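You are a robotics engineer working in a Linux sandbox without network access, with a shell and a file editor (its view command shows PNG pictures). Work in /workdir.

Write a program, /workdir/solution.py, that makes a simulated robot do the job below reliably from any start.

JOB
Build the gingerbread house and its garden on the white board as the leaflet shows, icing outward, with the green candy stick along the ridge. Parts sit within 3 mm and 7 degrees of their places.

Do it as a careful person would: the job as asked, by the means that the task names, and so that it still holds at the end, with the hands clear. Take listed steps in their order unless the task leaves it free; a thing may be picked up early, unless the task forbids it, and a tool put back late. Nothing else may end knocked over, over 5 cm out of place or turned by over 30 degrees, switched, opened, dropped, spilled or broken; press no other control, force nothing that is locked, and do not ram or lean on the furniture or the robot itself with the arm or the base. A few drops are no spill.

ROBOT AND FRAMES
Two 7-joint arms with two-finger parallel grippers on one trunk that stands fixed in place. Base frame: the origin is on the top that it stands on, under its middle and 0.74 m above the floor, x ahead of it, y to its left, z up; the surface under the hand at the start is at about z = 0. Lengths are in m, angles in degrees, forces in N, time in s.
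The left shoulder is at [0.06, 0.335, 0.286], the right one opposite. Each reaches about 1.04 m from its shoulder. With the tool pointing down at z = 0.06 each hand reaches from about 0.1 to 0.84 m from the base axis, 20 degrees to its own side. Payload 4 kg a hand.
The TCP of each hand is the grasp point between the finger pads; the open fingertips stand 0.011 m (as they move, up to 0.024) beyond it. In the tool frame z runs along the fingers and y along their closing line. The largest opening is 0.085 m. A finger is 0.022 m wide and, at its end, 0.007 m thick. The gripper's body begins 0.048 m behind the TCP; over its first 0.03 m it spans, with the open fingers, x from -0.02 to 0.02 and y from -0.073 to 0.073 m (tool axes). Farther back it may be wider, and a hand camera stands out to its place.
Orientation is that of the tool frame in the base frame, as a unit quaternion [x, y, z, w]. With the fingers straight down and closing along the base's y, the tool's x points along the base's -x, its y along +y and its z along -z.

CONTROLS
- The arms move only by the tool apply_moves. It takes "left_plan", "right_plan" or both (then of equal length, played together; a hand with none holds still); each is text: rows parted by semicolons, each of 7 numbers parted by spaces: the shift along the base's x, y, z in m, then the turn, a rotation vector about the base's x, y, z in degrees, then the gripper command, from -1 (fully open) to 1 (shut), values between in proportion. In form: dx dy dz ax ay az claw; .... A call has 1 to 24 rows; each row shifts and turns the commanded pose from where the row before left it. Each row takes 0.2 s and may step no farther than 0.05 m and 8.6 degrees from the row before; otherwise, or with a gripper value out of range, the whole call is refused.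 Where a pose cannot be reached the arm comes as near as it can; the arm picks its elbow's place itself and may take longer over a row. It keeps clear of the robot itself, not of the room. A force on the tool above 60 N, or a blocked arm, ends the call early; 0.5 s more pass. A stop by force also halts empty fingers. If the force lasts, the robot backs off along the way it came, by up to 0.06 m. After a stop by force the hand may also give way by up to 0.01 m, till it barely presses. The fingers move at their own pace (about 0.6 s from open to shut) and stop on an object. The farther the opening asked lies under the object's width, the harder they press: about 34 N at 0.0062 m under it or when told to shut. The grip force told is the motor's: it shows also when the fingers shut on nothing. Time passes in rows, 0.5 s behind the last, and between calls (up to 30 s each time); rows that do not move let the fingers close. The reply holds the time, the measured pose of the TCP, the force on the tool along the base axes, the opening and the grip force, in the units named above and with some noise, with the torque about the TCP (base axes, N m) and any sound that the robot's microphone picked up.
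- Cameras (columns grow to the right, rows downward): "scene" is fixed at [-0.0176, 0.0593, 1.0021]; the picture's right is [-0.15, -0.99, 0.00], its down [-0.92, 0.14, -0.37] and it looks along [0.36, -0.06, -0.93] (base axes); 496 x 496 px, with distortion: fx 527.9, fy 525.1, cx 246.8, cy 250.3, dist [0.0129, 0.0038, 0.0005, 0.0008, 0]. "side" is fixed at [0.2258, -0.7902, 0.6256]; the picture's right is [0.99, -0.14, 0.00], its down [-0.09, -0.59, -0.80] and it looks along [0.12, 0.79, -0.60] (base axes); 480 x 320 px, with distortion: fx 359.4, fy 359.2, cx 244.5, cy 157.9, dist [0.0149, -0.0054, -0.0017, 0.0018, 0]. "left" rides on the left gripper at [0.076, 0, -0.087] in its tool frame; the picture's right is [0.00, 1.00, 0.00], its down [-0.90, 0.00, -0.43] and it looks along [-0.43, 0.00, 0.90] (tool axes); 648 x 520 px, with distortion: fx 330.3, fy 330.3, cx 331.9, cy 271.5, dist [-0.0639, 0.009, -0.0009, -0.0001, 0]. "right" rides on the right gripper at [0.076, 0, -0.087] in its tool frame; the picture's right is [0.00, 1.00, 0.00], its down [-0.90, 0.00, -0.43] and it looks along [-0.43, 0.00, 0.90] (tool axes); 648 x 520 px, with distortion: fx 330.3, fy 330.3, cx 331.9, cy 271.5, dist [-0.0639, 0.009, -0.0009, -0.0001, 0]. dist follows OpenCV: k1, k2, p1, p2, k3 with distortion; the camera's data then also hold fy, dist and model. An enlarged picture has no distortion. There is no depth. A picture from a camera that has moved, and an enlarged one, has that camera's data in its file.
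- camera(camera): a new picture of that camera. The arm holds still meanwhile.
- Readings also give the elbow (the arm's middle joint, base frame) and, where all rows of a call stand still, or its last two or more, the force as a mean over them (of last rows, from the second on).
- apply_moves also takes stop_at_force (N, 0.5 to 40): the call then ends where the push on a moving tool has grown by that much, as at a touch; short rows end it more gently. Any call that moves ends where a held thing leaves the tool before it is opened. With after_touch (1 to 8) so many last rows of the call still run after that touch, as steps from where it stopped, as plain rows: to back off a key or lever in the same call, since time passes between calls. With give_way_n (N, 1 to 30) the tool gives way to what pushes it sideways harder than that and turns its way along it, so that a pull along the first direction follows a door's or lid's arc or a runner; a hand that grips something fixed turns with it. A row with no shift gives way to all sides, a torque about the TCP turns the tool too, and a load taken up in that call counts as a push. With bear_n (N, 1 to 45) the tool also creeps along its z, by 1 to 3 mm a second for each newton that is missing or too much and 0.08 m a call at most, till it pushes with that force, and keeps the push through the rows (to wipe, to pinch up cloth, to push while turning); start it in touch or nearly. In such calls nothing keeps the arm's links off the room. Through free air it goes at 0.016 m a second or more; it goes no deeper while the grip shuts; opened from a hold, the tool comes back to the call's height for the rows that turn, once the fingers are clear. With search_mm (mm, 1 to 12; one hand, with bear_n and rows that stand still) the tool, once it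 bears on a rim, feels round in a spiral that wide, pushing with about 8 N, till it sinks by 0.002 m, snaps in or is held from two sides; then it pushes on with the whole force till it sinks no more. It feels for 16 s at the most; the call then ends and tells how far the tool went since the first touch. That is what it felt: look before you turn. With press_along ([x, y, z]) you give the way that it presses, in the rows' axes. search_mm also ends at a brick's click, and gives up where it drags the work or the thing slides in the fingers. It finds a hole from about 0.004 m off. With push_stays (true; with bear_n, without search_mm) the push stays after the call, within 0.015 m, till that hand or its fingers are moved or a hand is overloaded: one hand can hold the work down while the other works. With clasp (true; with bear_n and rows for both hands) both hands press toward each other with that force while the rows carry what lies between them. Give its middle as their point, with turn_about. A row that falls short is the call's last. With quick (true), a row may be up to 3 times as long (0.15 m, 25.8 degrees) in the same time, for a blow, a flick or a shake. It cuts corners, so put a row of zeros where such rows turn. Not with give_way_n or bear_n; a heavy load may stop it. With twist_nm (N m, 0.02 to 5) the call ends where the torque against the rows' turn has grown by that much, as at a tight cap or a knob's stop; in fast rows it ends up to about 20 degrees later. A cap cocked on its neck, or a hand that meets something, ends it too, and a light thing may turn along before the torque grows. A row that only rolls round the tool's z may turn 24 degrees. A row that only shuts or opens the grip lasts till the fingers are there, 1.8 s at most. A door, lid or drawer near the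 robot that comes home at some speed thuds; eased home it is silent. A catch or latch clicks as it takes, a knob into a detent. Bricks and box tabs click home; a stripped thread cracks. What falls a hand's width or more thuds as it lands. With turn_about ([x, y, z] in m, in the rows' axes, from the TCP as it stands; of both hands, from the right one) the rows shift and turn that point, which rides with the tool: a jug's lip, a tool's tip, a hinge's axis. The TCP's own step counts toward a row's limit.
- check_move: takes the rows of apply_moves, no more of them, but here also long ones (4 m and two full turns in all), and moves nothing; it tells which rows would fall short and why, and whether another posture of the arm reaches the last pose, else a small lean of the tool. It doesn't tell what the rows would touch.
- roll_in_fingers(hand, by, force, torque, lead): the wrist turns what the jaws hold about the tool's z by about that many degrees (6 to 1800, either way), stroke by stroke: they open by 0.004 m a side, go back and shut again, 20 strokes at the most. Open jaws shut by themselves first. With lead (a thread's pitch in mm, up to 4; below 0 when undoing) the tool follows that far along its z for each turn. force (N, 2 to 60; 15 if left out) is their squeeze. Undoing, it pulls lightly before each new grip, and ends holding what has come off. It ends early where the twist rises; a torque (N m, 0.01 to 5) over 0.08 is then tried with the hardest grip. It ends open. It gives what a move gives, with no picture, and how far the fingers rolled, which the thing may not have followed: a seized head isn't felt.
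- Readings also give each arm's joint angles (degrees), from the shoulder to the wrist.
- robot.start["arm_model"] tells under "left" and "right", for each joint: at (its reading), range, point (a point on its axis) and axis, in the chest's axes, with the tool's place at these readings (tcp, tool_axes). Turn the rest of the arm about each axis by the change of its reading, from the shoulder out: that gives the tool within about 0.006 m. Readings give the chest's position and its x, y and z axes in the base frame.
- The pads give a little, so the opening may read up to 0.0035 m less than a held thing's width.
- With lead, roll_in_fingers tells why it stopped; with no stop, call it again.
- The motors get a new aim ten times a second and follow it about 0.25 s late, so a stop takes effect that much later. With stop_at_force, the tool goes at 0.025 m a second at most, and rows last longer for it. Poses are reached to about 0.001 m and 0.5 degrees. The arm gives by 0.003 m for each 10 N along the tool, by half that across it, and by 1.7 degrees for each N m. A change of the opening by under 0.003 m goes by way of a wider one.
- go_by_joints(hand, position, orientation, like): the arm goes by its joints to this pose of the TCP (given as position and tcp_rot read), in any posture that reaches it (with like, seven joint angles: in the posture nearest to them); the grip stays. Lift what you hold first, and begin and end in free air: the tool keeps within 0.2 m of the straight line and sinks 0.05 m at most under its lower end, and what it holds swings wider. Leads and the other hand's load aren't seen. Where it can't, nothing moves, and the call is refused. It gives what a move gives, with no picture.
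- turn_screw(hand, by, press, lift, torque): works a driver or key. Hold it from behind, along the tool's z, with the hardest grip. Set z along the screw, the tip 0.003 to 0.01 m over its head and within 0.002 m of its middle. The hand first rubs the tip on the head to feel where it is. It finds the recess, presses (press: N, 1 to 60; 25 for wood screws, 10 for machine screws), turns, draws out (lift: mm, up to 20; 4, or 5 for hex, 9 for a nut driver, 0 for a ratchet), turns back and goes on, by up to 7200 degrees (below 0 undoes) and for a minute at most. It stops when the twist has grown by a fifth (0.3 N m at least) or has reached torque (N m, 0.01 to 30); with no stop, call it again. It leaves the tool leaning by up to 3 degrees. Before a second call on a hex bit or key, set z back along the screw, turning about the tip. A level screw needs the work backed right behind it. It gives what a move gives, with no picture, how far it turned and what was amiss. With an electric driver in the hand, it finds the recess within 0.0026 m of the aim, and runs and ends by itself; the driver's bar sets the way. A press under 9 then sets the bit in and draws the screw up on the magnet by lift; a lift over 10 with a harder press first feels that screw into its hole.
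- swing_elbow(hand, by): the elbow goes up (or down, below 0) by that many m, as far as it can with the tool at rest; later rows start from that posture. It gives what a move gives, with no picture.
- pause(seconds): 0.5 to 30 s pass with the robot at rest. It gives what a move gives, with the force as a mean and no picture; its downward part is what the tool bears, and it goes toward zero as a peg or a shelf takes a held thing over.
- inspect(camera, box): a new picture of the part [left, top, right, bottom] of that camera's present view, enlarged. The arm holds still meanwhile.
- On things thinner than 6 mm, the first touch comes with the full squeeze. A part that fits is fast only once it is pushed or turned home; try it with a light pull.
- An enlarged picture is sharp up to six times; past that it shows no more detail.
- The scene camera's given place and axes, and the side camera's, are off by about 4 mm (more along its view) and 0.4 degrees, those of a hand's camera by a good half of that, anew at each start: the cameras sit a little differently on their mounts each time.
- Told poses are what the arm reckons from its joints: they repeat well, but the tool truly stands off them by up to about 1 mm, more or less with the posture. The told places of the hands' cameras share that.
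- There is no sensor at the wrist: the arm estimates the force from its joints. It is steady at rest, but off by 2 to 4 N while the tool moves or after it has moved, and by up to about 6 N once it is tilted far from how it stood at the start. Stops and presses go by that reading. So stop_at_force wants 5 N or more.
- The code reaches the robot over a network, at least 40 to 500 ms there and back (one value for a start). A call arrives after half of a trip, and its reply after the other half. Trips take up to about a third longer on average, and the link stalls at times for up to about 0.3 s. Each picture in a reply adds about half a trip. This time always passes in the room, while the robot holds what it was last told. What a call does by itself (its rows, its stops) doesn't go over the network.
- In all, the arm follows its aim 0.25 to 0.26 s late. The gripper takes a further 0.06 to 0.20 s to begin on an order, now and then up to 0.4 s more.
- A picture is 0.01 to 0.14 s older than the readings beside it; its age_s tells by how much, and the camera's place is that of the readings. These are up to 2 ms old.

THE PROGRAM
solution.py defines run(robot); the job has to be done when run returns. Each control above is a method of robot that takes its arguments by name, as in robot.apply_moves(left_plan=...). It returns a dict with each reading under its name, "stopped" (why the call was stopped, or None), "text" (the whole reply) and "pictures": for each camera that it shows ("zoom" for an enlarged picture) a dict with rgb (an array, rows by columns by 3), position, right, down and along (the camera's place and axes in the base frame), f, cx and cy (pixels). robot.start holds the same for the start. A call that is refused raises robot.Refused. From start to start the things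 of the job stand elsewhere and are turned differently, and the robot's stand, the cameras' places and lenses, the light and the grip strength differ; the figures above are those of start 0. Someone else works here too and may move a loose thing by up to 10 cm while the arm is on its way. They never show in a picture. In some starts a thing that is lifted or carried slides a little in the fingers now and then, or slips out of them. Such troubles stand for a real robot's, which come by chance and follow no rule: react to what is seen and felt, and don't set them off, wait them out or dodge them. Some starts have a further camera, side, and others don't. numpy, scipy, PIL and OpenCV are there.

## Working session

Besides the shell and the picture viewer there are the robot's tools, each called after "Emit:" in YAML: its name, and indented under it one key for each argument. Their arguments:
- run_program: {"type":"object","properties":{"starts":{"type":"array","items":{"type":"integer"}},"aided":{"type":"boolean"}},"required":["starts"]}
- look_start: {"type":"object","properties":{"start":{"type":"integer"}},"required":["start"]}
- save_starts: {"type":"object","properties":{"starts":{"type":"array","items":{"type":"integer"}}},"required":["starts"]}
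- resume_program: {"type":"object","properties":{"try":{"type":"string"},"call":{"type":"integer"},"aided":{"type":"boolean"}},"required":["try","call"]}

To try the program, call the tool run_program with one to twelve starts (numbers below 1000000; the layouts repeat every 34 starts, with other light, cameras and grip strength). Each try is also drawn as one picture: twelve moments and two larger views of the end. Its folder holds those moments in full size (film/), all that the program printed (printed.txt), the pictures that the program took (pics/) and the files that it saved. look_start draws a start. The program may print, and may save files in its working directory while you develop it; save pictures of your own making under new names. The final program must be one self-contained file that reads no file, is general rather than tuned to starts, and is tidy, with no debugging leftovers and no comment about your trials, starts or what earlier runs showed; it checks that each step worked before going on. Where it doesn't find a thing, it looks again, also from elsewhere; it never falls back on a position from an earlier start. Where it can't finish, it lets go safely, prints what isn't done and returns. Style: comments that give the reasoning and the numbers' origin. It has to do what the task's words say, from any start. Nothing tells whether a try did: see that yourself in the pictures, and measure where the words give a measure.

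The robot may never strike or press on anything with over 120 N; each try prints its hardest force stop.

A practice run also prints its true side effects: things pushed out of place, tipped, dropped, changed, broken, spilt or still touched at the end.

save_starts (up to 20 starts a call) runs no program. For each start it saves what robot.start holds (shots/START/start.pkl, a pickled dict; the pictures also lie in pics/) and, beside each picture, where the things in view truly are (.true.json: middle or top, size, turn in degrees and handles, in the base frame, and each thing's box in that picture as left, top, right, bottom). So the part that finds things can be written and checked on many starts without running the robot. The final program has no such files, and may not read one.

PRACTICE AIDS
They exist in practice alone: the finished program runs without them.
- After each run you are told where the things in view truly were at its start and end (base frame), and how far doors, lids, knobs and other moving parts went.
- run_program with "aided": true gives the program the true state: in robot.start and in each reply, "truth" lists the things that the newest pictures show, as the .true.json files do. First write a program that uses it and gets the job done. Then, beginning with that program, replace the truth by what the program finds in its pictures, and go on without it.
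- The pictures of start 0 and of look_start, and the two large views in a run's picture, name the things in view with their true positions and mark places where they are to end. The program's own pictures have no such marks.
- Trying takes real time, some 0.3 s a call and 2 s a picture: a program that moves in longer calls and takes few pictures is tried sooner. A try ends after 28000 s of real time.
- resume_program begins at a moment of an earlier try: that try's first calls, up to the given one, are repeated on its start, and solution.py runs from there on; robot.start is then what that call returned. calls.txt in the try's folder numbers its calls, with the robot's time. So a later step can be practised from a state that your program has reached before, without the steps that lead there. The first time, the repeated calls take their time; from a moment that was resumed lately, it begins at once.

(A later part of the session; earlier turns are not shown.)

```bash
cd /workdir && cat src/a_math.py src/b_shapes.py src/g_kit.py
```

```text
import itertools

import cv2
import numpy as np
from scipy.ndimage import gaussian_filter1d
from scipy.sparse.csgraph import dijkstra
from scipy.spatial.transform import Rotation

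HANDS = ("left", "right")


class Failed(Exception):
    """A step did not work; the text says why."""


class NoWay(Failed):
    """The planning found no way to do a step; nothing was moved."""


# ---------------------------------------------------------------- poses (4 x 4, mm and degrees)

def vec(*values):
    return np.array(values, float)


def unit(v):
    return v / np.maximum(np.linalg.norm(v, axis=-1, keepdims=True), 1e-12)


def pose(rotation, position):
    T = np.eye(4)
    T[:3, :3], T[:3, 3] = rotation, position
    return T


def shift(x=0.0, y=0.0, z=0.0):
    return pose(np.eye(3), (x, y, z))


def turn(x=0.0, y=0.0, z=0.0):
    """The turn by this rotation vector."""
    return pose(cv2.Rodrigues(np.radians(vec(x, y, z)))[0], (0, 0, 0))


def flat(x, y, yaw, z=0.0):
    return shift(x, y, z) @ turn(z=yaw)


def small(six):
    return shift(*six[:3]) @ turn(*six[3:])


def inv(T):
    return pose(T[:3, :3].T, -T[:3, :3].T @ T[:3, 3])


def apply(T, points):
    return points @ T[:3, :3].T + T[:3, 3]


def step(a, b):
    """Shift and rotation vector from pose a to pose b, in the axes that both are given in."""
    return np.r_[b[:3, 3] - a[:3, 3], Rotation.from_matrix(b[:3, :3] @ a[:3, :3].T).as_rotvec(degrees=True)]


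def moved(T, six):
    """The pose T after such a step."""
    return pose(turn(*six[3:])[:3, :3] @ T[:3, :3], T[:3, 3] + six[:3])


def apart(a, b):
    """Distance and angle between two poses."""
    d = step(a, b)
    return np.linalg.norm(d[:3]), np.linalg.norm(d[3:])


def near(a, b, distance, angle):
    return bool(np.all(np.less(apart(a, b), (distance, angle))))


def yaw_of(T):
    return np.degrees(np.arctan2(T[1, 0], T[0, 0]))


def turns_about(axis, angles):
    """One rotation matrix for each angle (radians) about the same unit axis."""
    K = np.cross(np.eye(3), axis)
    return np.eye(3) + np.sin(angles)[:, None, None] * K + (1 - np.cos(angles))[:, None, None] * (K @ K)


DOWN = turn(y=180)  # fingers straight down, closing along y, the camera on the side of -x
# ---------------------------------------------------------------- the kit
# All sizes were measured in close pictures of the parts. A plate's frame has x along it, z up from the
# line that it rests on, and its iced face looking along -y.

COLOURS = {"table": [(88, 112, 86)], "board": [(195, 190, 180)], "wood": [(170, 128, 72)], "ginger": [(130, 76, 38)],
           "white": [(195, 195, 190)], "yellow": [(205, 160, 25)], "paper": [(190, 178, 155)],
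           "dark": [(40, 40, 40)], "pad": [(100, 98, 98)],
           "red candy": [(175, 135, 130), (135, 40, 35), (195, 180, 170)], "green candy": [(195, 195, 190), (45, 110, 55)],
           "room": [(60, 50, 45), (190, 190, 190), (70, 80, 120)]}
MATERIALS = list(COLOURS)
PLATE = 3.3  # half of a plate's thickness


class Shape:
    """Flat faces for drawing, with their edges for fitting, and boxes for keeping clear of it."""

    def __init__(self):
        self.faces, self.boxes, self.marks = [], [], []

    def prism(self, loops, half, material, T=np.eye(4)):
        """An outline in x and z (anticlockwise; holes after it, clockwise), this thick along y."""
        near, far = ([apply(T, np.insert(np.array(loop, float), 1, y, 1)) for loop in loops] for y in (-half, half))
        self.faces += [(near, material), ([loop[::-1] for loop in far], material)]
        for a, b in zip(near, far):
            self.faces += [([np.array([a[k], a[k - 1], b[k - 1], b[k]])], material) for k in range(len(a))]
        return self

    def block(self, low, high, material, T=np.eye(4)):
        loop = [(low[0], low[2]), (high[0], low[2]), (high[0], high[2]), (low[0], high[2])]
        return self.prism([loop], (high[1] - low[1]) / 2, material, T @ shift(y=(high[1] + low[1]) / 2))

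    def tube(self, path, radii, material, T=np.eye(4), sides=14):
        """A round body along a path in x and z."""
        path = np.insert(np.array(path, float), 1, 0, 1)
        across = np.cross(vec(0, 1, 0), unit(np.gradient(path, axis=0)))
        angles = np.linspace(0, 2 * np.pi, sides, endpoint=False)[:, None]
        rings = [apply(T, p + r * (np.cos(angles) * u + np.sin(angles) * vec(0, 1, 0)))
                 for p, u, r in zip(path, across, np.broadcast_to(radii, len(path)))]
        self.faces += [([rings[0][::-1]], material), ([rings[-1]], material)]
        for a, b in zip(rings, rings[1:]):
            self.faces += [([np.array([a[k - 1], a[k], b[k], b[k - 1]])], material) for k in range(sides)]
        return self

    def box(self, low, high, T=np.eye(4)):
        self.boxes.append((T @ shift(*np.add(low, high) / 2), np.subtract(high, low) / 2))
        return self

    def slabs(self, *spans):
        """Boxes of a plate's thickness, each given as half width, bottom and top."""
        for half, bottom, top in spans:
            self.box((-half, -PLATE, bottom), (half, PLATE, top))
        return self

    def thinned(self, factor):
        shape = Shape()
        shape.faces = [([loop * (1, factor, 1) for loop in loops], material) for loops, material in self.faces]
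        shape.boxes = self.boxes
        return shape.finish()

    def finish(self):
        self.normals = np.array([unit(np.cross(f[0], np.roll(f[0], -1, 0)).sum(0)) for f, _ in self.faces])
        self.offsets = np.array([n @ f[0][0] for n, (f, _) in zip(self.normals, self.faces)])
        self.materials = np.array([MATERIALS.index(m) for _, m in self.faces])
        found = {}
        for i, (loops, _) in enumerate(self.faces):
            for loop in loops:
                for a, b in zip(loop, np.roll(loop, -1, 0)):
                    found.setdefault(frozenset((tuple(a.round(3)), tuple(b.round(3)))), []).append((a, b, i))
        pairs = [e for e in found.values() if len(e) == 2]
        self.edges = np.array([e[0][:2] for e in pairs])
        self.edge_faces = np.array([(e[0][2], e[1][2]) for e in pairs])
        self.sharp = (self.normals[self.edge_faces[:, 0]] * self.normals[self.edge_faces[:, 1]]).sum(1) < 0.6
        self.corners = np.unique(self.edges.reshape(-1, 3), axis=0)
        self.middle = (self.corners.min(0) + self.corners.max(0)) / 2
        self.radius = np.linalg.norm(self.corners - self.middle, axis=1).max()
        return self


def mirrored(half):
    """The whole outline from its right half, given from the bottom up."""
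    left = [(-x, z) for x, z in half[::-1] if x > 0]
    return list(half) + left


def arc(x, z, radius, start, end, count):
    angles = np.radians(np.linspace(start, end, count))
    return list(zip(x + radius * np.cos(angles), z + radius * np.sin(angles)))


def rounded(x, z, radius, middle=0.0):
    """A rectangle of these half sizes with round corners."""
    return mirrored(arc(x - radius, middle - z + radius, radius, -90, 0, 4)
                    + arc(x - radius, middle + z - radius, radius, 0, 90, 4))


def tab(half):
    return [(half - 1.5, -10), (half, -8), (half, 0)]


APEX = 105.5  # the gables' peak over the board; their slopes fall at 45 degrees
SLOPE = shift(z=APEX) @ turn(y=45)  # x down the right-hand slope, z out of it


def gable(doorway):
    lug = apply(SLOPE, vec((61, 0, 0), (61, 0, 7.5), (59.5, 0, 10), (48.5, 0, 10), (47, 0, 7.5), (47, 0, 0)))
    half = [(35, 0), (36.2, 2.5), (36.2, 29.5), (43.8, 29.5), (43.8, 2.5), (45, 0), (56, 0), (56, APEX - 56)]
    half = doorway + half + [(x, z) for x, _, z in lug] + [(0, APEX)]
    shape = Shape().prism([mirrored(half)], PLATE, "ginger").slabs((56, 0, APEX - 56))
    shape.box((0, -PLATE, -66), (66, PLATE, 0), SLOPE)
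    for side in (np.eye(4), turn(z=180)):
        shape.box((60, -PLATE, -30), (79, PLATE, 0), side @ SLOPE).box((47, -PLATE, 0), (61, PLATE, 10), side @ SLOPE)
    return shape.finish()


def kit():
    boughs = [(31, 0), (31, 4), (19, 24.2), (24.7, 24.2), (14, 45), (18.7, 45)]
    wall = tab(25) + [(60, 0), (60, 59), (50, 59), (48.8, 56.5), (48.8, 29.5), (41.2, 29.5), (41.2, 56.5), (40, 59)]
    fence = tab(18) + [(28, 0), (28, 26), (21, 34), (14, 26), (7, 34), (0, 26)]
    tabbed = tab(15) + boughs + [(9.6, 62), (5, 62), (3.8, 59.5), (3.8, 31)]
    pointed = [(3.8, 31), (3.8, 2.5), (5, 0)] + boughs + [(0, 80)]
    lug_holes = [[(x - 4.2, 29), (x - 4.2, 44.4), (x + 4.2, 44.4), (x + 4.2, 29)] for x in (-45, 45)]
    hook = [(11 - x, z) for x, z in arc(0, 65.5, 11, 0, 185, 9)] + [(21.7, 62), (21.5, 60)]
    ball = np.radians(np.linspace(11, 172, 11))
    return {
        "wall": Shape().prism([mirrored(wall)], PLATE, "ginger").slabs((60, 0, 59), (25, -10, 0)).finish(),
        "door gable": gable(arc(0, 28, 13, 84, 0, 6) + [(13, 0)]),
        "window gable": gable([]),
        "roof": Shape().prism([rounded(68, 45, 3, 45)] + lug_holes, PLATE, "ginger").slabs((68, 0, 90)).finish(),
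        "door": Shape().prism([mirrored(tab(11) + [(16, 0)] + arc(0, 30, 16, 0, 82, 6))], PLATE, "ginger")
                       .slabs((16, 0, 38), (11, -10, 46)).finish(),
        "fence": Shape().prism([mirrored(fence)], PLATE, "ginger").slabs((28, 0, 34), (18, -10, 0)).finish(),
        "tabbed tree": Shape().prism([mirrored(tabbed)], PLATE, "ginger")
                              .slabs((15, -10, 0), (31, 0, 14), (25, 14, 34), (19, 34, 53), (14, 53, 62)).finish(),
        "pointed tree": Shape().prism([mirrored(pointed)], PLATE, "ginger")
                               .slabs((31, 0, 14), (25, 14, 34), (19, 34, 53), (14, 53, 66), (7, 66, 80)).finish(),
        # The round parts stand on their origin. A cane's hook points along x.
        "cane": Shape().tube([(0, 0), (0, 63.5)] + hook, [4, 4] + [4.2] * 10 + [3.2], "red candy")
                       .box((-4, -4, 0), (4, 4, 70)).box((-4, -4, 59), (26.2, 4, 81)).finish(),
        "stick": Shape().tube([(0, 0), (0, 130)], 5.5, "green candy").box((-5.5, -5.5, 0), (5.5, 5.5, 130)).finish(),
        "lollipop": Shape().tube([(0, 0), (0, 54.3)], 2.5, "white")
                           .tube([(0, z) for z in 67 - 13 * np.cos(ball)], 13 * np.sin(ball), "yellow")
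                           .box((-2.5, -2.5, 0), (2.5, 2.5, 55)).box((-12, -12, 55), (12, 12, 79)).finish(),
    }


# The openings in the board and the racks. Slots: middle, yaw and half length. Holes: middle and radius.
SLOTS = {"board": [(-65, 25, 90, 25.6), (15, 25, 90, 25.6), (86, 35, 0, 15.6), (-25, -30, 0, 11.6),
                   (-79, -82, 0, 18.6), (29, -82, 0, 18.6)],
         "large rack": [(0, 46 * k - 115, 0, half) for k, half in enumerate((25.6, 25.6, 56.6, 56.6, 68.6, 68.6))],
         "small rack": [(-30, 46 * k - 115, 0, half) for k, half in enumerate((11.6, 18.6, 18.6, 15.6, 31.6))]}
HOLES = {"board": [(-55, -58, 4.4), (5, -58, 4.4), (95, -60, 3)], "large rack": [],
         "small rack": [(45, -110, 3), (45, -50, 4.4), (45, 10, 4.4), (45, 70, 6)]}
REST_HEIGHT = {"board": 20, "large rack": 22, "small rack": 22, "leaflet": 0}


def slab(kind, half_x, half_y, radius, material):
    """The board or a rack; its origin is the middle of its top."""
    height = REST_HEIGHT[kind]
    shape = Shape().prism([rounded(half_x, half_y, radius)], height / 2, material, shift(z=-height / 2) @ turn(x=-90))
    # The openings look dark from the foot of their 1.2 mm chamfer on.
    shape.marks = [apply(flat(x, y, yaw, -1.2), vec((-1, -1, 0), (1, -1, 0), (1, 1, 0), (-1, 1, 0)) * (half, 3.8, 0))
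                   for x, y, yaw, half in SLOTS[kind]]
    shape.marks += [np.insert(np.array(arc(x, y, r, 0, 330, 12)), 2, -1.2, 1) for x, y, r in HOLES[kind]]
    return shape.box((-half_x, -half_y, -height), (half_x, half_y, 0)).finish()


SHAPES = kit()
SHAPES["board"] = slab("board", 130, 100, 5, "board")
SHAPES["large rack"] = slab("large rack", 80, 135, 4, "wood")
SHAPES["small rack"] = slab("small rack", 75, 135, 4, "wood")
# The leaflet is A3 and leans back by 30 degrees on a stand; its origin is the middle of its lower edge.
SHAPES["leaflet"] = (Shape().block((-210, 0, 0), (210, 4, 297), "paper", turn(x=-30))
                     .box((-210, 0, 0), (210, 6, 297), turn(x=-30)).box((-210, 140, 0), (210, 200, 240))
                     .box((-210, 70, 0), (210, 140, 120)).finish())

# Where the kit's parts stand in the racks: in a row 46 mm apart, on their shoulders or 11 mm deep.
RACK_PLACES = {
    "large rack": [("wall", shift(0, -115)), ("wall", shift(0, -69)),
                   ("door gable", shift(0, -23, -11)), ("window gable", shift(0, 23, -11)),
                   ("roof", shift(0, 69, -11)), ("roof", shift(0, 115, -11))],
    "small rack": [("door", shift(-30, -115)), ("fence", shift(-30, -69)), ("fence", shift(-30, -23)),
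                   ("tabbed tree", shift(-30, 23)), ("pointed tree", shift(-30, 69, -11)),
                   ("cane", flat(45, -50, 90, -18) @ turn(y=2.5)), ("cane", flat(45, 10, 90, -18) @ turn(y=2.5)),
                   ("stick", shift(45, 70, -18))],
}


def finger_tip(width):
    """How far the fingertips stand beyond the TCP: each finger swings on a link 57.1 mm long."""
    return np.sqrt(57.1 ** 2 - (width / 2 - 5) ** 2) - 32.5


def finger_links(width):
    """The inner and the outer link of the finger on the +y side: a frame with z along it, length and half width."""
    inner, tip = width / 2, finger_tip(width)
    elbow = (np.interp(width, (0, 25, 85), (55, 58, 61)), np.interp(width, (0, 25, 85), (-60, -66, -85)))
    for a, b, half in (((inner + 8.2, tip - 43), (13.2, -75), 19), ((inner + 25, tip - 49), elbow, 7.5)):
        y, z = np.subtract(b, a)
        yield shift(0, *a) @ turn(x=np.degrees(np.arctan2(-y, z))), np.hypot(y, z), half


def finger_pads(width):
    shape, tip = Shape(), finger_tip(width)
    outline = mirrored([(11, tip - 37.5)] + arc(6, tip - 5, 5, 0, 90, 4))
    for side in (1, -1):
        shape.prism([outline], 0.5, "dark", shift(y=side * (width / 2 + 0.5)))
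        shape.prism([outline], 2.8, "pad", shift(y=side * (width / 2 + 3.81)))
    return shape.finish()


def finger_bodies(width):
    """What else of the gripper its own camera sees; drawn a little large, since it only hides things."""
    shape, inner, tip = Shape(), width / 2, finger_tip(width)
    for side in (np.eye(4), turn(z=180)):
        shape.block((-8, inner + 6.5, tip - 45), (8, inner + 14, tip - 6), "dark", side)
        shape.block((-8, inner + 6.5, tip - 56), (8, inner + 31, tip - 38), "dark", side)
        for frame, length, half in finger_links(width):
            shape.block((-half, -7, -6), (half, 7, length + 6), "dark", side @ frame)
    return shape.block((-14, -25, -70), (14, 25, -45), "dark").finish()
# ---------------------------------------------------------------- where the parts go, and how they can be held

class Seat:
    """A place for a part on a base (None: the table): its poses there (more than one if it is symmetric),
    for how many mm it is guided on its way in, and that way. releases tell how far off its place it may
    be let go, to settle by its own weight; the first is the best."""

    def __init__(self, name, kind, poses, depth, way=(0, 0, -1), releases=(np.eye(4),), base="board"):
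        self.name, self.kind, self.poses, self.depth = name, kind, poses, depth
        self.way, self.releases, self.base = vec(*way), releases, base


def spun(T, count):
    return [T @ turn(z=360 * k / count) for k in range(count)]


HOUSE = shift(-25, 25)  # the middle of the house on the board
HOLE_DEPTH = 15
HOVER = 22  # a part is lined up this far before the point where its seat begins to guide it


def roof_seat(name, yaw):
    # The lugs are centred 54 mm down the slope, and the holes 36.7 mm over the roof's lower edge.
    slope = HOUSE @ turn(z=yaw) @ SLOPE
    lying = pose(vec((0, 0, -1), (1, 0, 0), (0, -1, 0)), (54 + 36.7, 0, PLATE))
    # Once the other roof is on, the lower finger has to stay above that one. The roof is then let go resting on
    # the gables' eaves, 79.2 mm down the slope, with its upper edge raised and the lugs half way in its holes.
    raised = slope @ shift(79.2 - 0.6) @ turn(y=12.5) @ shift(-79.2) @ inv(slope)
    return Seat(name, "roof", [slope @ lying], 10, -slope[:3, 2], (np.eye(4), raised))


# The stick lies in the groove between the roofs' upper edges, where there is no room for the fingers.
RIDGE = [HOUSE @ flat(0, 0, yaw, 111.5) @ turn(y=-90) @ shift(z=-65) for yaw in (90, -90)]

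# The leaflet's steps in their order, in the board's frame; the front of the house looks along -y.
STEPS = [
    [Seat("left wall", "wall", [flat(-65, 25, -90)], 10), Seat("right wall", "wall", [flat(15, 25, 90)], 10)],
    [Seat("window gable", "window gable", [flat(-25, 70, 180)], 59),
     Seat("door gable", "door gable", [flat(-25, -20, 0)], 59)],
    [Seat("door", "door", [flat(-25, -30, 0)], 10)],
    [Seat("tabbed tree half", "tabbed tree", spun(shift(86, 35), 2), 10)],
    [Seat("pointed tree half", "pointed tree", spun(flat(86, 35, 90), 2), 62)],
    [roof_seat("left roof", 180), roof_seat("right roof", 0)],
    [Seat("candy stick", "stick", RIDGE, 2, releases=[shift(z=4.5)])],
    [Seat("left fence", "fence", spun(shift(-79, -82), 2), 10),
     Seat("right fence", "fence", spun(shift(29, -82), 2), 10)],
    [Seat("left cane", "cane", [flat(-55, -58, 180, -HOLE_DEPTH)], HOLE_DEPTH),
     Seat("right cane", "cane", [flat(5, -58, 0, -HOLE_DEPTH)], HOLE_DEPTH),
     Seat("lollipop", "lollipop", spun(shift(95, -60, -HOLE_DEPTH), 12), HOLE_DEPTH)],
]

ROUND = ("stick", "lollipop")  # their turn about their own axis means nothing
# How the candy lies on a level surface; the lollipop rests on its head and the end of its stick.
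LYING = {"stick": [shift(65, 0, 5.5) @ turn(y=-90)], "lollipop": [shift(40, 0, 2.5) @ turn(y=-81)],
         "cane": [shift(50, 0, 4) @ turn(y=-90) @ turn(z=roll) for roll in (90, -90)]}


def rack_seat(rack, kind, T):
    return Seat(f"its place in the {rack}", kind, [T], 18 if kind in LYING else 11, base=rack)


def openings_for(kind):
    """The slots and holes in which a part of this kind can stand."""
    corners, seats = SHAPES[kind].corners, []
    bottom = corners[:, 2].min()
    foot = np.abs(corners[corners[:, 2] < bottom + 5, 0]).max()
    for base in SLOTS:
        if kind in LYING:
            depth = HOLE_DEPTH if base == "board" else 18
            seats += [Seat(f"a hole of the {base}", kind, spun(shift(x, y, -depth), 8), depth, base=base)
                      for x, y, radius in HOLES[base] if 0 < radius - foot < 1]
        else:
            seats += [Seat(f"a slot of the {base}", kind, spun(flat(x, y, yaw, 0 if bottom < -5 else -11), 2), 11, base=base)
                      for x, y, yaw, half in SLOTS[base] if half > foot]
    return seats


class Grasp:
    """The tool's pose in a part's frame, the part's width there, and how much less it is liked than the best."""

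    def __init__(self, T, width, cost):
        self.T, self.width, self.cost = T, width, cost

    def opening(self, picking):
        return min(self.width + (11 if picking else 6), 85)


def grasps(middle, closing, angle, width, cost, beyond=10):
    """Fingers closing along the part's x or y, leaning by angle from its z, with their tips this far
    beyond middle. The camera can be on either side."""
    lean = turn(y=angle) if closing == "y" else turn(x=angle) @ turn(z=90)
    T = shift(*middle) @ lean @ DOWN @ shift(z=beyond - finger_tip(width))
    return [Grasp(T @ turn(z=yaw), width, cost) for yaw in (0, 180)]


def fan(middle, closing, angles, width, cost=0.0, beyond=10):
    """Upright is best: the arm reaches that most easily, and the pads then square the part's weight."""
    return [g for a in angles for g in grasps(middle, closing, a, width, cost + abs(a) / 50, beyond)]


def kit_grasps():
    leans, thick = (0, 15, -15, 30, -30, 45, -45, 60, -60), 2 * PLATE
    gables = fan((0, 0, 85), "y", leans, thick)
    for side in (1, -1):
        gables += fan((15 * side, 0, 72), "y", (30 * side, 45 * side, 60 * side), thick, 0.2)
    # No finger fits between the door and its gable, so the door goes in held by its two side edges.
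    doors = fan((0, 0, 33), "y", leans, thick) + fan((0, 0, 22), "x", (0, -15, -30, -45), 32, 0.5, 4)
    for angle, z in ((15, 7), (17, 7), (22, 8), (30, 10)):
        # The pads' nearest corners end 2.2 mm before the gable, which hides the door from a camera on its side.
        before, over = grasps((0, 4.5 - 11 * np.cos(np.radians(angle)), z), "x", angle, 32, angle / 50, 0)
        over.cost += 0.4
        doors += [before, over]
    # The fingers must not reach the roofs beside the stick: their lowest corner is 5 mm under its axis.
    sticks = []
    for angle in (35, 45, 55, 70, 90):
        c, s = np.cos(np.radians(angle)), np.sin(np.radians(angle))
        sticks += grasps((0, 0, 78), "y", angle, 11, abs(angle - 50) / 40, (5 - 11 * c) / s)
    # The pads square a lollipop's stick, while its head can pivot between them. They stay 1 mm from the head,
    # and 1.5 mm over the table that it lies on.
    lollipops = []
    for angle, twist in itertools.product((30, 45, 60, 75, 90, 105, 120, 135), (0, 35, -35)):
        lollipops += [Grasp(shift(z=67) @ turn(x=twist) @ g.T, 26, 1.5 + abs(twist) / 70)
                      for g in grasps((0, 0, 0), "y", angle, 26, 0, 5)]
    for angle, z, beyond in ((45, 31, 1), (52, 35, 2), (60, 38, 3), (68, 40, 4.5), (80, 41, 6), (120, 35, 6), (150, 20, 6)):
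        lollipops += grasps((0, 0, z), "y", angle, 5, abs(angle - 60) / 30, beyond)
    # The roof leaves no room for a finger behind a cane, so it goes in held across its hook.
    canes = fan((10, 0, 70), "y", leans, 8)
    for beyond, cost in ((15, 0.3), (8, 0.6)):
        canes += fan((11, 0, 64), "x", (15, -15, 30, -30, 45, -45), 30.4, cost, beyond)
    for side in (1, -1):
        canes += grasps((11, -6 * side, 64), "x", 4 * side, 30.4, 1.0, 10)
        # These leave 1.2 mm between the fingers and a table that the cane lies on.
        canes += [g for angle, beyond in ((45, -4.8), (60, -1.7), (90, 2.8))
                  for g in grasps((11, 0, 63), "x", angle * side, 30.4, 1.8, beyond)]
    return {
        # Off its middle, a wall leaves room for the knuckles beside the peak of the gable behind it.
        "wall": [g for x in (0, 26, -26) for g in fan((x, 0, 49), "y", leans, thick, abs(x) / 80)],
        "door gable": gables, "window gable": gables, "door": doors,
        "roof": fan((0, 0, 76), "y", leans + (24, -24), thick),
        "stick": sticks, "lollipop": lollipops,
        # Off its middle, a fence leaves room for the fingers' links beside the roof.
        "fence": ([g for x, z in ((0, 22), (14, 26), (-14, 26)) for g in fan((x, 0, z), "y", leans, thick, abs(x) / 40)]
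                  + fan((0, 0, 22), "x", (0, 20, -20, 35, -35), 56, 1.0, 8)),
        "tabbed tree": fan((0, 0, 48), "y", leans, thick),
        # The fingers come down onto the other half, which is 62 mm high.
        "pointed tree": (fan((0, 0, 64), "y", (0,), thick, 0, 0) + fan((0, 0, 65.5), "y", (15, -15), thick, 0.2, 0)
                         + fan((0, 0, 67.5), "y", (30, -30), thick, 0.4, 0)),
        "cane": canes,
    }


GRASPS = kit_grasps()
```

```bash
cd /workdir && cat src/i_hands.py src/j_survey.py
```

```text
# ---------------------------------------------------------------- moving and looking

FINE = (2.5, 1.2, 0.7, 0.5)  # the rounds of a fit that starts within some 3 mm
COARSE = (8, 3, 1.5, 0.8, 0.5)  # and of one that starts within 15 mm


class Hands:
    """The robot's controls, with the room's model kept up to date."""

    def __init__(self, robot):
        self.robot, self.room = robot, Room(robot.start)
        self.scene, self.scene_error = None, np.eye(4)

    def call(self, control, **arguments):
        reply = getattr(self.robot, control)(**arguments)
        for arm in self.room.arms:
            if arm.name + "_position" in reply:
                arm.read(reply)
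        return reply

    def watch(self, arm, alarmed):
        """Makes sure after a move that the arm still has its load. A light grip can read as none, so the camera decides."""
        part, before = arm.load, arm.load.local
        if arm.grip > 15 and part.kind not in LYING and 2 < arm.width < 2 * PLATE:
            part.flatten(arm.width - 0.25)
            arm.held_width = arm.width
        gone = arm.width < arm.held_width - 2.5
        if not gone and arm.grip < min(1.2, arm.held_grip / 2) + 0.8 * alarmed:
            gone = self.refit([self.look(arm)], gripped(part, 3, 3), 0) < 0.6
            part.local, arm.held_grip = before, 0.0
        if gone:
            part.lose()
            arm.load = None
            raise Failed("it slipped out of the fingers")

    @staticmethod
    def plan(arm, poses):
        rows = [np.r_[step(a, b) * (0.001, 0.001, 0.001, 1, 1, 1), arm.claw] for a, b in zip(poses, poses[1:])]
        return {arm.name + "_plan": ";".join(" ".join(f"{value:.5f}" for value in row) for row in rows)}

    def play(self, arm, poses, **options):
        """Goes through the poses, a row each; tells why it stopped, if it did."""
        while len(poses) > 1:
            stopped = self.call("apply_moves", **self.plan(arm, poses[:25]), **options)["stopped"]
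            alarmed = "left the tool" in (stopped or "")
            if arm.load:
                self.watch(arm, alarmed)
            if stopped and not alarmed:
                return stopped
            nearest = 1 + np.argmin([sum(apart(arm.T, T)) for T in poses[1:25]])
            poses = [arm.T] + poses[nearest:] if alarmed else poses[24:]
        return None

    def slide(self, arm, *targets, pace=20.0, **options):
        """Goes in straight lines, pace mm a row. Steps count from the measured pose, so errors don't add up."""
        poses = [arm.T]
        for target in targets:
            start, (distance, angle) = poses[-1], apart(poses[-1], target)
            count = int(max(distance / pace, angle / 5)) + 1
            poses += [moved(start, step(start, target) * (k + 1) / count) for k in range(count)]
        return self.play(arm, poses, **options)

    def fingers(self, arm, opening):
        arm.claw = 1 - 2 * opening / 85
        self.play(arm, [arm.T, arm.T])

    def grip(self, arm, width, soft):
        """Closes on a thing this wide, and tells whether it is there. Candy is hard; gingerbread keeps a dent.

        The fingers press with about 5 N for each mm that they are sent under the thing's width, but that
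        scatters by 3 N from one grip to the next. Sent under 6 mm they come with the full squeeze.
        """
        opening, gentle = arm.width, soft and width > 6.4
        for attempt in range(6):
            asked = max(width - 1.4 - 0.2 * attempt, 6.2) if gentle else max(width - 6, 0)
            if attempt:
                self.fingers(arm, opening)
            self.fingers(arm, asked)
            print(" grip", width, round(asked, 1), round(arm.width, 1), arm.grip)
            if arm.grip > 2.2 or not gentle:
                break
        if asked == 6.2 and arm.grip > 15:
            self.fingers(arm, 0)  # the plate is flattened now, and would fall out of that opening
        return max(width - 3.5, 2) < arm.width < width + 2 and arm.grip > 1.5

    def back_off(self, arm):
        """Draws the open fingers straight back, slowly while they are beside the part."""
        self.slide(arm, arm.T @ shift(z=-10), arm.T @ shift(z=-BACK), pace=12)

    def reaches(self, arm, poses):
        """Asks the robot whether it can follow these poses from where it is."""
        chosen = [poses[k] for k in np.unique(np.linspace(0, len(poses) - 1, 25).round().astype(int))]
        try:
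            return not self.call("check_move", **self.plan(arm, chosen)).get(f"{arm.name} hand would fall short")
        except self.robot.Refused:
            return False

    def by_joints(self, arm, goal):
        """In pieces of at most 50 degrees, so that the tool stays near the way that was found free."""
        for q in np.linspace(arm.q, goal, int(np.abs(goal - arm.q).max() / 50) + 2)[1:]:
            T = arm.chain.forward(q)[0][0]
            try:
                reply = self.call("go_by_joints", hand=arm.name, position=(T[:3, 3] / 1000).tolist(),
                                  orientation=Rotation.from_matrix(T[:3, :3]).as_quat().tolist(), like=q.tolist())
            except self.robot.Refused as refusal:
                raise NoWay(f"the {arm.name} arm refused its way: {refusal}")
            if arm.load:
                self.watch(arm, bool(reply["stopped"]))
            if reply["stopped"]:
                raise Failed(f"the {arm.name} arm was stopped: {reply['stopped']}")

    def travel(self, arm, goal, opening=None):
        """Takes the arm to a posture on a free way. The other one is parked first, unless it holds something."""
        other = self.room.other(arm)
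        if goal is not arm.parked and not other.load:
            self.park(other)
        if opening and opening < arm.width - 2:
            self.fingers(arm, opening)
        way = self.room.route(arm, arm.q, goal, arm.width, arm.load, self.room.furniture() + other.boxes(other.q))

        # Rows are much faster than go_by_joints. Each leg starts and ends slowly, so no corner is cut.
        postures = [arm.q]
        for a, b in zip(way, way[1:]):
            tools = arm.chain.forward(np.linspace(a, b, 21))[0]
            distance, angle = 20 * np.max([apart(*pair) for pair in zip(tools, tools[1:])], 0)
            count = int(1.3 * max(distance / 48, angle / 8.2)) + 2
            part = np.arange(1, count + 1) / count
            postures += list(a + (part - 0.28 * np.sin(2 * np.pi * part) / (2 * np.pi))[:, None] * (b - a))
        poses = list(arm.chain.forward(np.array(postures))[0])
        if self.reaches(arm, poses):
            stopped = self.play(arm, poses)
            if stopped:
                raise Failed(f"the {arm.name} arm was stopped: {stopped}")
        else:
            for q in way[1:]:
                self.by_joints(arm, q)
        if not near(arm.T, poses[-1], 8, 3):
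            raise Failed(f"the {arm.name} arm fell short")
        if opening and opening > arm.width + 1:
            self.fingers(arm, opening)

    def park(self, arm):
        if not near(arm.T, arm.chain.forward(arm.parked)[0][0], 20, 10):
            self.travel(arm, arm.parked)

    def look(self, source, box=None):
        """A picture from an arm's camera or from a named one; enlarged, if a box is given."""
        name = source if isinstance(source, str) else source.name
        reply = self.call("camera", camera=name) if box is None else self.call("inspect", camera=name, box=box)
        view = View(reply["pictures"][name if box is None else "zoom"], source)
        if view.arm:
            source.follow(view.T)
            view.T, view.tool, view.width = view.T @ source.mount_error, source.T, source.width
        elif name == "scene":
            view.T = self.scene_error @ view.T
            self.scene = self.scene if box else view
        return view

    def closer(self, view, centre, radius):
        """An enlarged picture of a ball of this radius, by the camera that took the plain view."""
        seen = apply(inv(view.T), centre)
        half = np.minimum(view.f * radius / seen[2] * view.size / view.size[1], view.size / 2)
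        middle = np.clip(view.pixels(seen), half, view.size - half)
        return self.look(view.source, [int(value) for value in np.r_[middle - half, middle + half]])

    def visit(self, arms, points, distance, tilts=(0, 15, 30), **wishes):
        """A picture of the points from the camera of one of these arms."""
        options = [(cost, arm, q) for arm in arms
                   for cost, q in self.room.viewpoints(arm, points, distance, tilts, **wishes)[:3]]
        for _, arm, q in sorted(options, key=lambda option: option[0]):
            try:
                self.travel(arm, q)
                return self.look(arm)
            except NoWay as trouble:
                print(trouble)
        raise NoWay("no arm finds a place to look from")

    def fit(self, views, loose, widths, shaky=(), sigma=()):
        """Fits things to the views and leaves them where they fit best.

        loose lists a thing, a frame on its base, and how far it may shift along and turn about that
        frame's axes (sigmas). The shaky views share an error of their pose, of about sigma; that is fitted
        too, by the finger pads in them.
        """
        things, known = [thing for thing, _, _ in loose], self.room.known()
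        tracked = things + [t for t in known if t.base in things and t not in things]
        rest = [t for t in known if t not in tracked]
        before = [thing.local for thing in things]
        grippers = [[(shape(v.width), v.tool) for shape in (finger_pads, finger_bodies)] if v.arm else [] for v in views]
        for view, bodies in zip(views, grippers):
            bodies += [(gripper_shape(arm.width), arm.T) for arm in self.room.arms if arm.load and arm is not view.arm]

        def scene(x, k):
            for i, (thing, frame, _) in enumerate(loose):
                thing.local = frame @ small(x[6 * i:6 * i + 6]) @ inv(frame) @ before[i]
            seen = inv(views[k].T @ small(x[-6:]) if views[k] in shaky else views[k].T)
            bodies = [(t.shape, t.T) for t in tracked] + grippers[k] + [(t.shape, t.T) for t in rest]
            return [(shape, seen @ T) for shape, T in bodies] + [(self.room.backdrop, seen)]

        sigmas = np.maximum(np.concatenate([s for _, _, s in loose] + [sigma]), 1e-3)
        fit = Fit(views, scene, len(tracked) + bool(shaky), sigmas, widths)
        scene(fit.x, 0)
        fit.of = {thing: fit.support(k) for k, thing in enumerate(tracked)}
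        for view in shaky:
            view.T = view.T @ small(fit.x[-6:])
        return fit

    def refit(self, views, loose, least, widths=FINE, **options):
        """Fits one thing and tells how well the pictures support it. Under least, it is left as it was."""
        thing, before = loose[0], loose[0].local
        share, length = self.fit(views, [loose], widths, **options).of[thing]
        support = share * min(length / 25, 1)  # a few stray millimetres of edge prove nothing
        print("  refit", thing.kind, round(share, 2), round(length), step(before, thing.local).round(1))
        if support < least:
            thing.local = before
        return support
# ---------------------------------------------------------------- finding the things

def standing(thing, spread):
    """A thing on the table, for fit: it may be off by spread mm. The arm errs by 0.5 mm and 0.1 degrees."""
    return thing, thing.local, (spread, spread, 0.6, 0.1, 0.1, spread / 4)


def adrift(part, distance, angle):
    """A part that may be off in any direction."""
    return part, part.local @ shift(*part.shape.middle), (distance,) * 3 + (angle,) * 3


def slotted(part):
    """A part in a slot or hole: 0.5 mm of play lets it shift and lean a little."""
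    if part.kind in LYING and abs(part.T[2, 2]) < 0.7:  # nothing holds the stick lengthwise on the ridge
        return part, part.local @ shift(*part.shape.middle), (0.5, 0.5, 2.0, 0.5, 0.5, 0)
    if part.kind in LYING:
        return part, part.local, (0.4, 0.4, 0.2, 2.0, 2.0, 8.0 * (part.kind == "cane"))
    return part, part.local, (0.4, 0.4, 0.5 if part.kind == "roof" else 0.1, 1.0, 0.1, 0.5)


def gripped(part, distance, angle):
    """A part between the pads: it can slide along them and turn about their closing line. Held by its
    narrow or round sides, it can also rock."""
    closing, rocking = np.abs(part.local[1, :3]), 3.0 if part.base.held_width > 20 else 0.15
    return (part, pose(part.local[:3, :3], (0, 0, 15)),
            np.r_[0.15 + distance * (1 - closing), rocking + angle * closing])


def outline_points(thing):
    """A dozen points on a thing, to tell how much of it is in sight."""
    corners = thing.shape.corners
    return apply(thing.T, corners[np.linspace(0, len(corners) - 1, 12).astype(int)])


OBLIQUE = (-45, -30, -15, 45, 60, 75)  # tilts of the hand that give a view from 30 to 60 degrees off the vertical


class Survey(Hands):

    def search(self, view):
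        pole = [(vec(-15 - 0.14 * z, 0, z), 70 if z < 120 else 25) for z in range(40, 700, 15)]
        return Search(view, pole + [s for arm in self.room.arms if arm is not view.arm for s in arm.spheres()])

    def spot(self, search, thing, last=None):
        """Puts the thing where it fits the picture best, and tells how well; 1 is enough to be sure of it.

        If its last pose is given, it is looked for within the 10 cm by which someone may have moved it.
        """
        leaflet, found = thing.kind == "leaflet", [(0.0, thing.T)]

        def allowed(places):
            yaw = np.radians(places[:, 2])
            normals = np.c_[0.866 * np.sin(yaw), -0.866 * np.cos(yaw), np.full(len(yaw), 0.5)]
            seen = (unit(search.view.T[:3, 3] - places * (1, 1, 0)) * normals).sum(1) > (0.45 if leaflet else -1)
            if last is None:
                return seen
            return seen & (np.linalg.norm(places[:, :2] - last[:2, 3], axis=1) < 140) & (np.cos(yaw - np.radians(yaw_of(last))) > 0.3)

        for score, place in search.best(probes_for(thing, self.room.on(thing)), 30 if leaflet else 20, 5, allowed):
            thing.put(flat(*place, REST_HEIGHT[thing.kind]))
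            support = self.fit([search.view], [standing(thing, 20)], (5, 5, 3, 2, 1)).support()[0]
            found.append((score + 0.5 * support if leaflet else (score + 2 * support) / 2.3, thing.T))
        merit, T = max(found, key=lambda item: item[0])
        thing.put(T)
        return merit

    def overviews(self, distance):
        """Pictures of the table, for as long as more are wanted: the scene camera's, then the hands' from above."""
        for arm in sorted(self.room.arms, key=lambda arm: arm.T[2, 3]):
            if arm.T[2, 3] < 220 and self.reaches(arm, [arm.T, shift(z=70) @ arm.T]):
                self.slide(arm, shift(z=70) @ arm.T)
            self.park(arm)
        yield self.look("scene")
        for x, y in ((420, 0), (300, 350), (300, -350), (120, 150), (120, -150)):
            try:
                yield self.visit(self.room.arms, vec((x, y, 0)), distance, without=self.room.known())
            except NoWay as trouble:
                print(trouble)

    def find_furniture(self):
        room, away = self.room, flat(5000, 0, 0)
        for kind in ("board", "large rack", "small rack", "leaflet"):
            room.things[kind] = thing = Thing(kind, away)
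            room.parts += [Thing(part, T, thing, rack_seat(kind, part, T)) for part, T in RACK_PLACES.get(kind, [])]
        best = {thing: (0.0, away) for thing in room.things.values()}
        for view in self.overviews(560):
            search = self.search(view)
            for thing in sorted(best, key=lambda thing: best[thing][0] < 1):
                if best[thing][0] < 1:
                    best[thing] = max(best[thing], (self.spot(search, thing), thing.T), key=lambda item: item[0])
                    thing.put(best[thing][1])
                    print("found", thing.kind, round(best[thing][0], 2), thing.T[:2, 3].round(), round(yaw_of(thing.T)))
                if best[thing][0] >= 1:
                    search.cover([thing] + room.on(thing))
            if min(merit for merit, _ in best.values()) >= 1:
                return
        for thing, (merit, _) in best.items():
            if merit < 0.6:
                raise Failed(f"the {thing.kind} can't be found")

    def examine(self, arms, base):
        """Measures the board or a rack from close above. From afar, it looks much the same from both ends."""
        for _ in range(3):
            view, tries = self.visit(arms, base.T[None, :3, 3], 300, without=self.room.parts), []
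            for T in spun(base.T, 2):
                base.put(T)
                tries.append((self.fit([view], [standing(base, 10)], (8, 5, 3) + FINE).support()[0], base.T))
            print("examine", base.kind, [round(m, 2) for m, _ in tries])
            support, T = max(tries, key=lambda item: item[0])
            base.put(T)
            if support > 0.65:
                return view
            self.spot(self.search(view), base)
        raise Failed(f"the {base.kind} can't be made out")

    def survey(self):
        room = self.room
        rise = {arm: max(380 - arm.T[2, 3], 0) for arm in room.arms}
        plans = [self.plan(arm, [shift(z=z) @ arm.T for z in np.linspace(0, rise[arm], 6)]) for arm in room.arms]
        self.call("apply_moves", **plans[0], **plans[1])
        self.find_furniture()
        room.unknown = []

        # Each hand looks at the board and at the nearer rack, which also tells how its camera sits.
        board, racks = room.things["board"], [room.things["large rack"], room.things["small rack"]]
        if sum(np.linalg.norm(a.chain.shoulder - r.T[:3, 3]) - np.linalg.norm(a.chain.shoulder - o.T[:3, 3])
               for a, r, o in zip(room.arms, racks, racks[::-1])) > 0:
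            racks.reverse()
        for arm, rack in zip(room.arms, racks):
            views = [self.examine([arm], base) for base in (board, rack)]
            # A hand's camera sits about 2 mm and 0.25 degrees off its told place.
            fit = self.fit(views, [standing(board, 5), standing(rack, 5)], (5, 3) + FINE, views, (2, 2, 2, 0.3, 0.3, 0.3))
            arm.mount_error = small(fit.x[-6:])
            print("calibrated", arm.name, fit.x[-6:].round(2), np.round([fit.of[board][0], fit.of[rack][0]], 2))
        # What the hands have measured shows the scene camera's error, which is twice that.
        loose = [standing(base, 1) for base in [board] + racks] + [standing(room.things["leaflet"], 15)]
        told = self.scene.T
        fit = self.fit([self.scene], loose, (8, 5, 3, 2, 1), [self.scene], (5, 5, 8, 0.5, 0.5, 0.5))
        self.scene_error = self.scene.T @ inv(told)
        print("scene", fit.x[-6:].round(1), [round(fit.of[t][0], 2) for t in room.things.values()], fit.x[[0, 1, 6, 7, 12, 13, 18, 19]].round(1))
        lollipop = Thing("lollipop", np.eye(4))
        lollipop.lose()
        room.parts.append(lollipop)
        self.find_lollipop(lollipop, next(self.overviews(0)))

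    def look_over(self):
        """Clears the scene camera's view, and finds again whatever of the board, racks and leaflet was moved."""
        search, strays = self.search(next(self.overviews(0))), []
        for thing in self.room.things.values():
            old = thing.T
            staying = self.fit([search.view], [standing(thing, 4)], COARSE[1:-1]).support()[0]
            self.spot(search, thing, old)
            support = self.fit([search.view], [standing(thing, 1)], COARSE[2:-1]).support()[0]
            print("over", thing.kind, round(staying, 2), round(support, 2), np.round(apart(old, thing.T)))
            if support > staying - 0.03 and not near(old, thing.T, *((25, 8) if thing.kind == "leaflet" else (9, 3))):
                strays.append(thing)
            else:
                thing.put(old)
        for thing in strays:
            if thing.kind != "leaflet":
                view = self.visit(self.room.arms, thing.T[None, :3, 3], 300, without=self.room.parts)
                self.refit([view], standing(thing, 8), 0.6, COARSE)

    def locate(self, base, view):
        """Measures the board or a rack anew in a hand's view; the arms' errors differ by 3 mm between postures."""
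        if self.refit([view], standing(base, 3), 0.7, COARSE) < 0.7:
            raise Failed(f"the {base.kind} isn't where it was")

    def align(self, view, base):
        """Corrects the view's pose by the board or rack in it, so that it can be used together with others."""
        before = base.local
        self.refit([view], (base, before, (2.5, 2.5, 2, 0.3, 0.3, 0.6)), 0.6, COARSE)
        correction, base.local = before @ inv(base.local), before
        view.T, view.tool = correction @ view.T, correction @ view.tool
        return view

    def find_lollipop(self, part, view):
        """Finds the yellow head, on the table or on a rack, and then the white stick that leaves it."""
        search = self.search(view)
        for pixel, area in search.blobs("yellow")[:3]:
            base = next((t for t in self.room.things.values() if t.kind != "leaflet" and
                         (np.abs(apply(inv(t.T), view.on_level(pixel, t.T[2, 3] + 13))[:2]) < t.shape.corners.max(0)[:2]).all()), None)
            head = view.on_level(pixel, 13 + (base.T[2, 3] if base else 0))
            if not 0.1 < area / (np.pi * (13 * view.f / apply(inv(view.T), head)[2]) ** 2) < 1.6:
                continue
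            if view.f / apply(inv(view.T), head)[2] < 1:
                return self.find_lollipop(part, self.closer(view, head, 110))
            poses = [shift(*head) @ turn(z=yaw) @ turn(y=-tilt) @ shift(z=-67)
                     for tilt in (81, 180) for yaw in range(0, 360, 3)]
            stick = grid([0], [0], range(2, 50, 3))
            along = np.array([apply(T, stick) for T in poses])
            sideways = unit(np.cross(along[:, -1] - along[:, 0], along[:, 0] - view.T[:3, 3]))[:, None]
            light = [np.log(view.colours(view.project(along + d * sideways))[..., 2] + 8) for d in (0, -6, 6)]
            ridge = (light[0] - np.maximum(light[1], light[2])).clip(-0.1, 0.3).mean(1)
            part.put(poses[ridge.argmax()])
            fit = self.fit([view], [(part, shift(*head), (3, 3, 1, 2, 2, 3))], (3, 1.5, 0.8, 0.5))
            print("lollipop", head.round(), ridge.max().round(2), part.T[:3, 2].round(2), fit.x.round(1), np.round(fit.of[part], 2))
            if fit.of[part][0] > 0.5:
                part.lost = False
                return True
        return False

    def find(self, part):
        if part.kind == "lollipop":
            for view in self.overviews(450):
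                if self.find_lollipop(part, view):
                    return
        self.fit([self.closer(self.scene, part.T[:3, 3] * (1, 1, 0), 250)], [standing(self.room.things["board"], 0.01)], (1,))
        raise NoWay("it can't be found")
```

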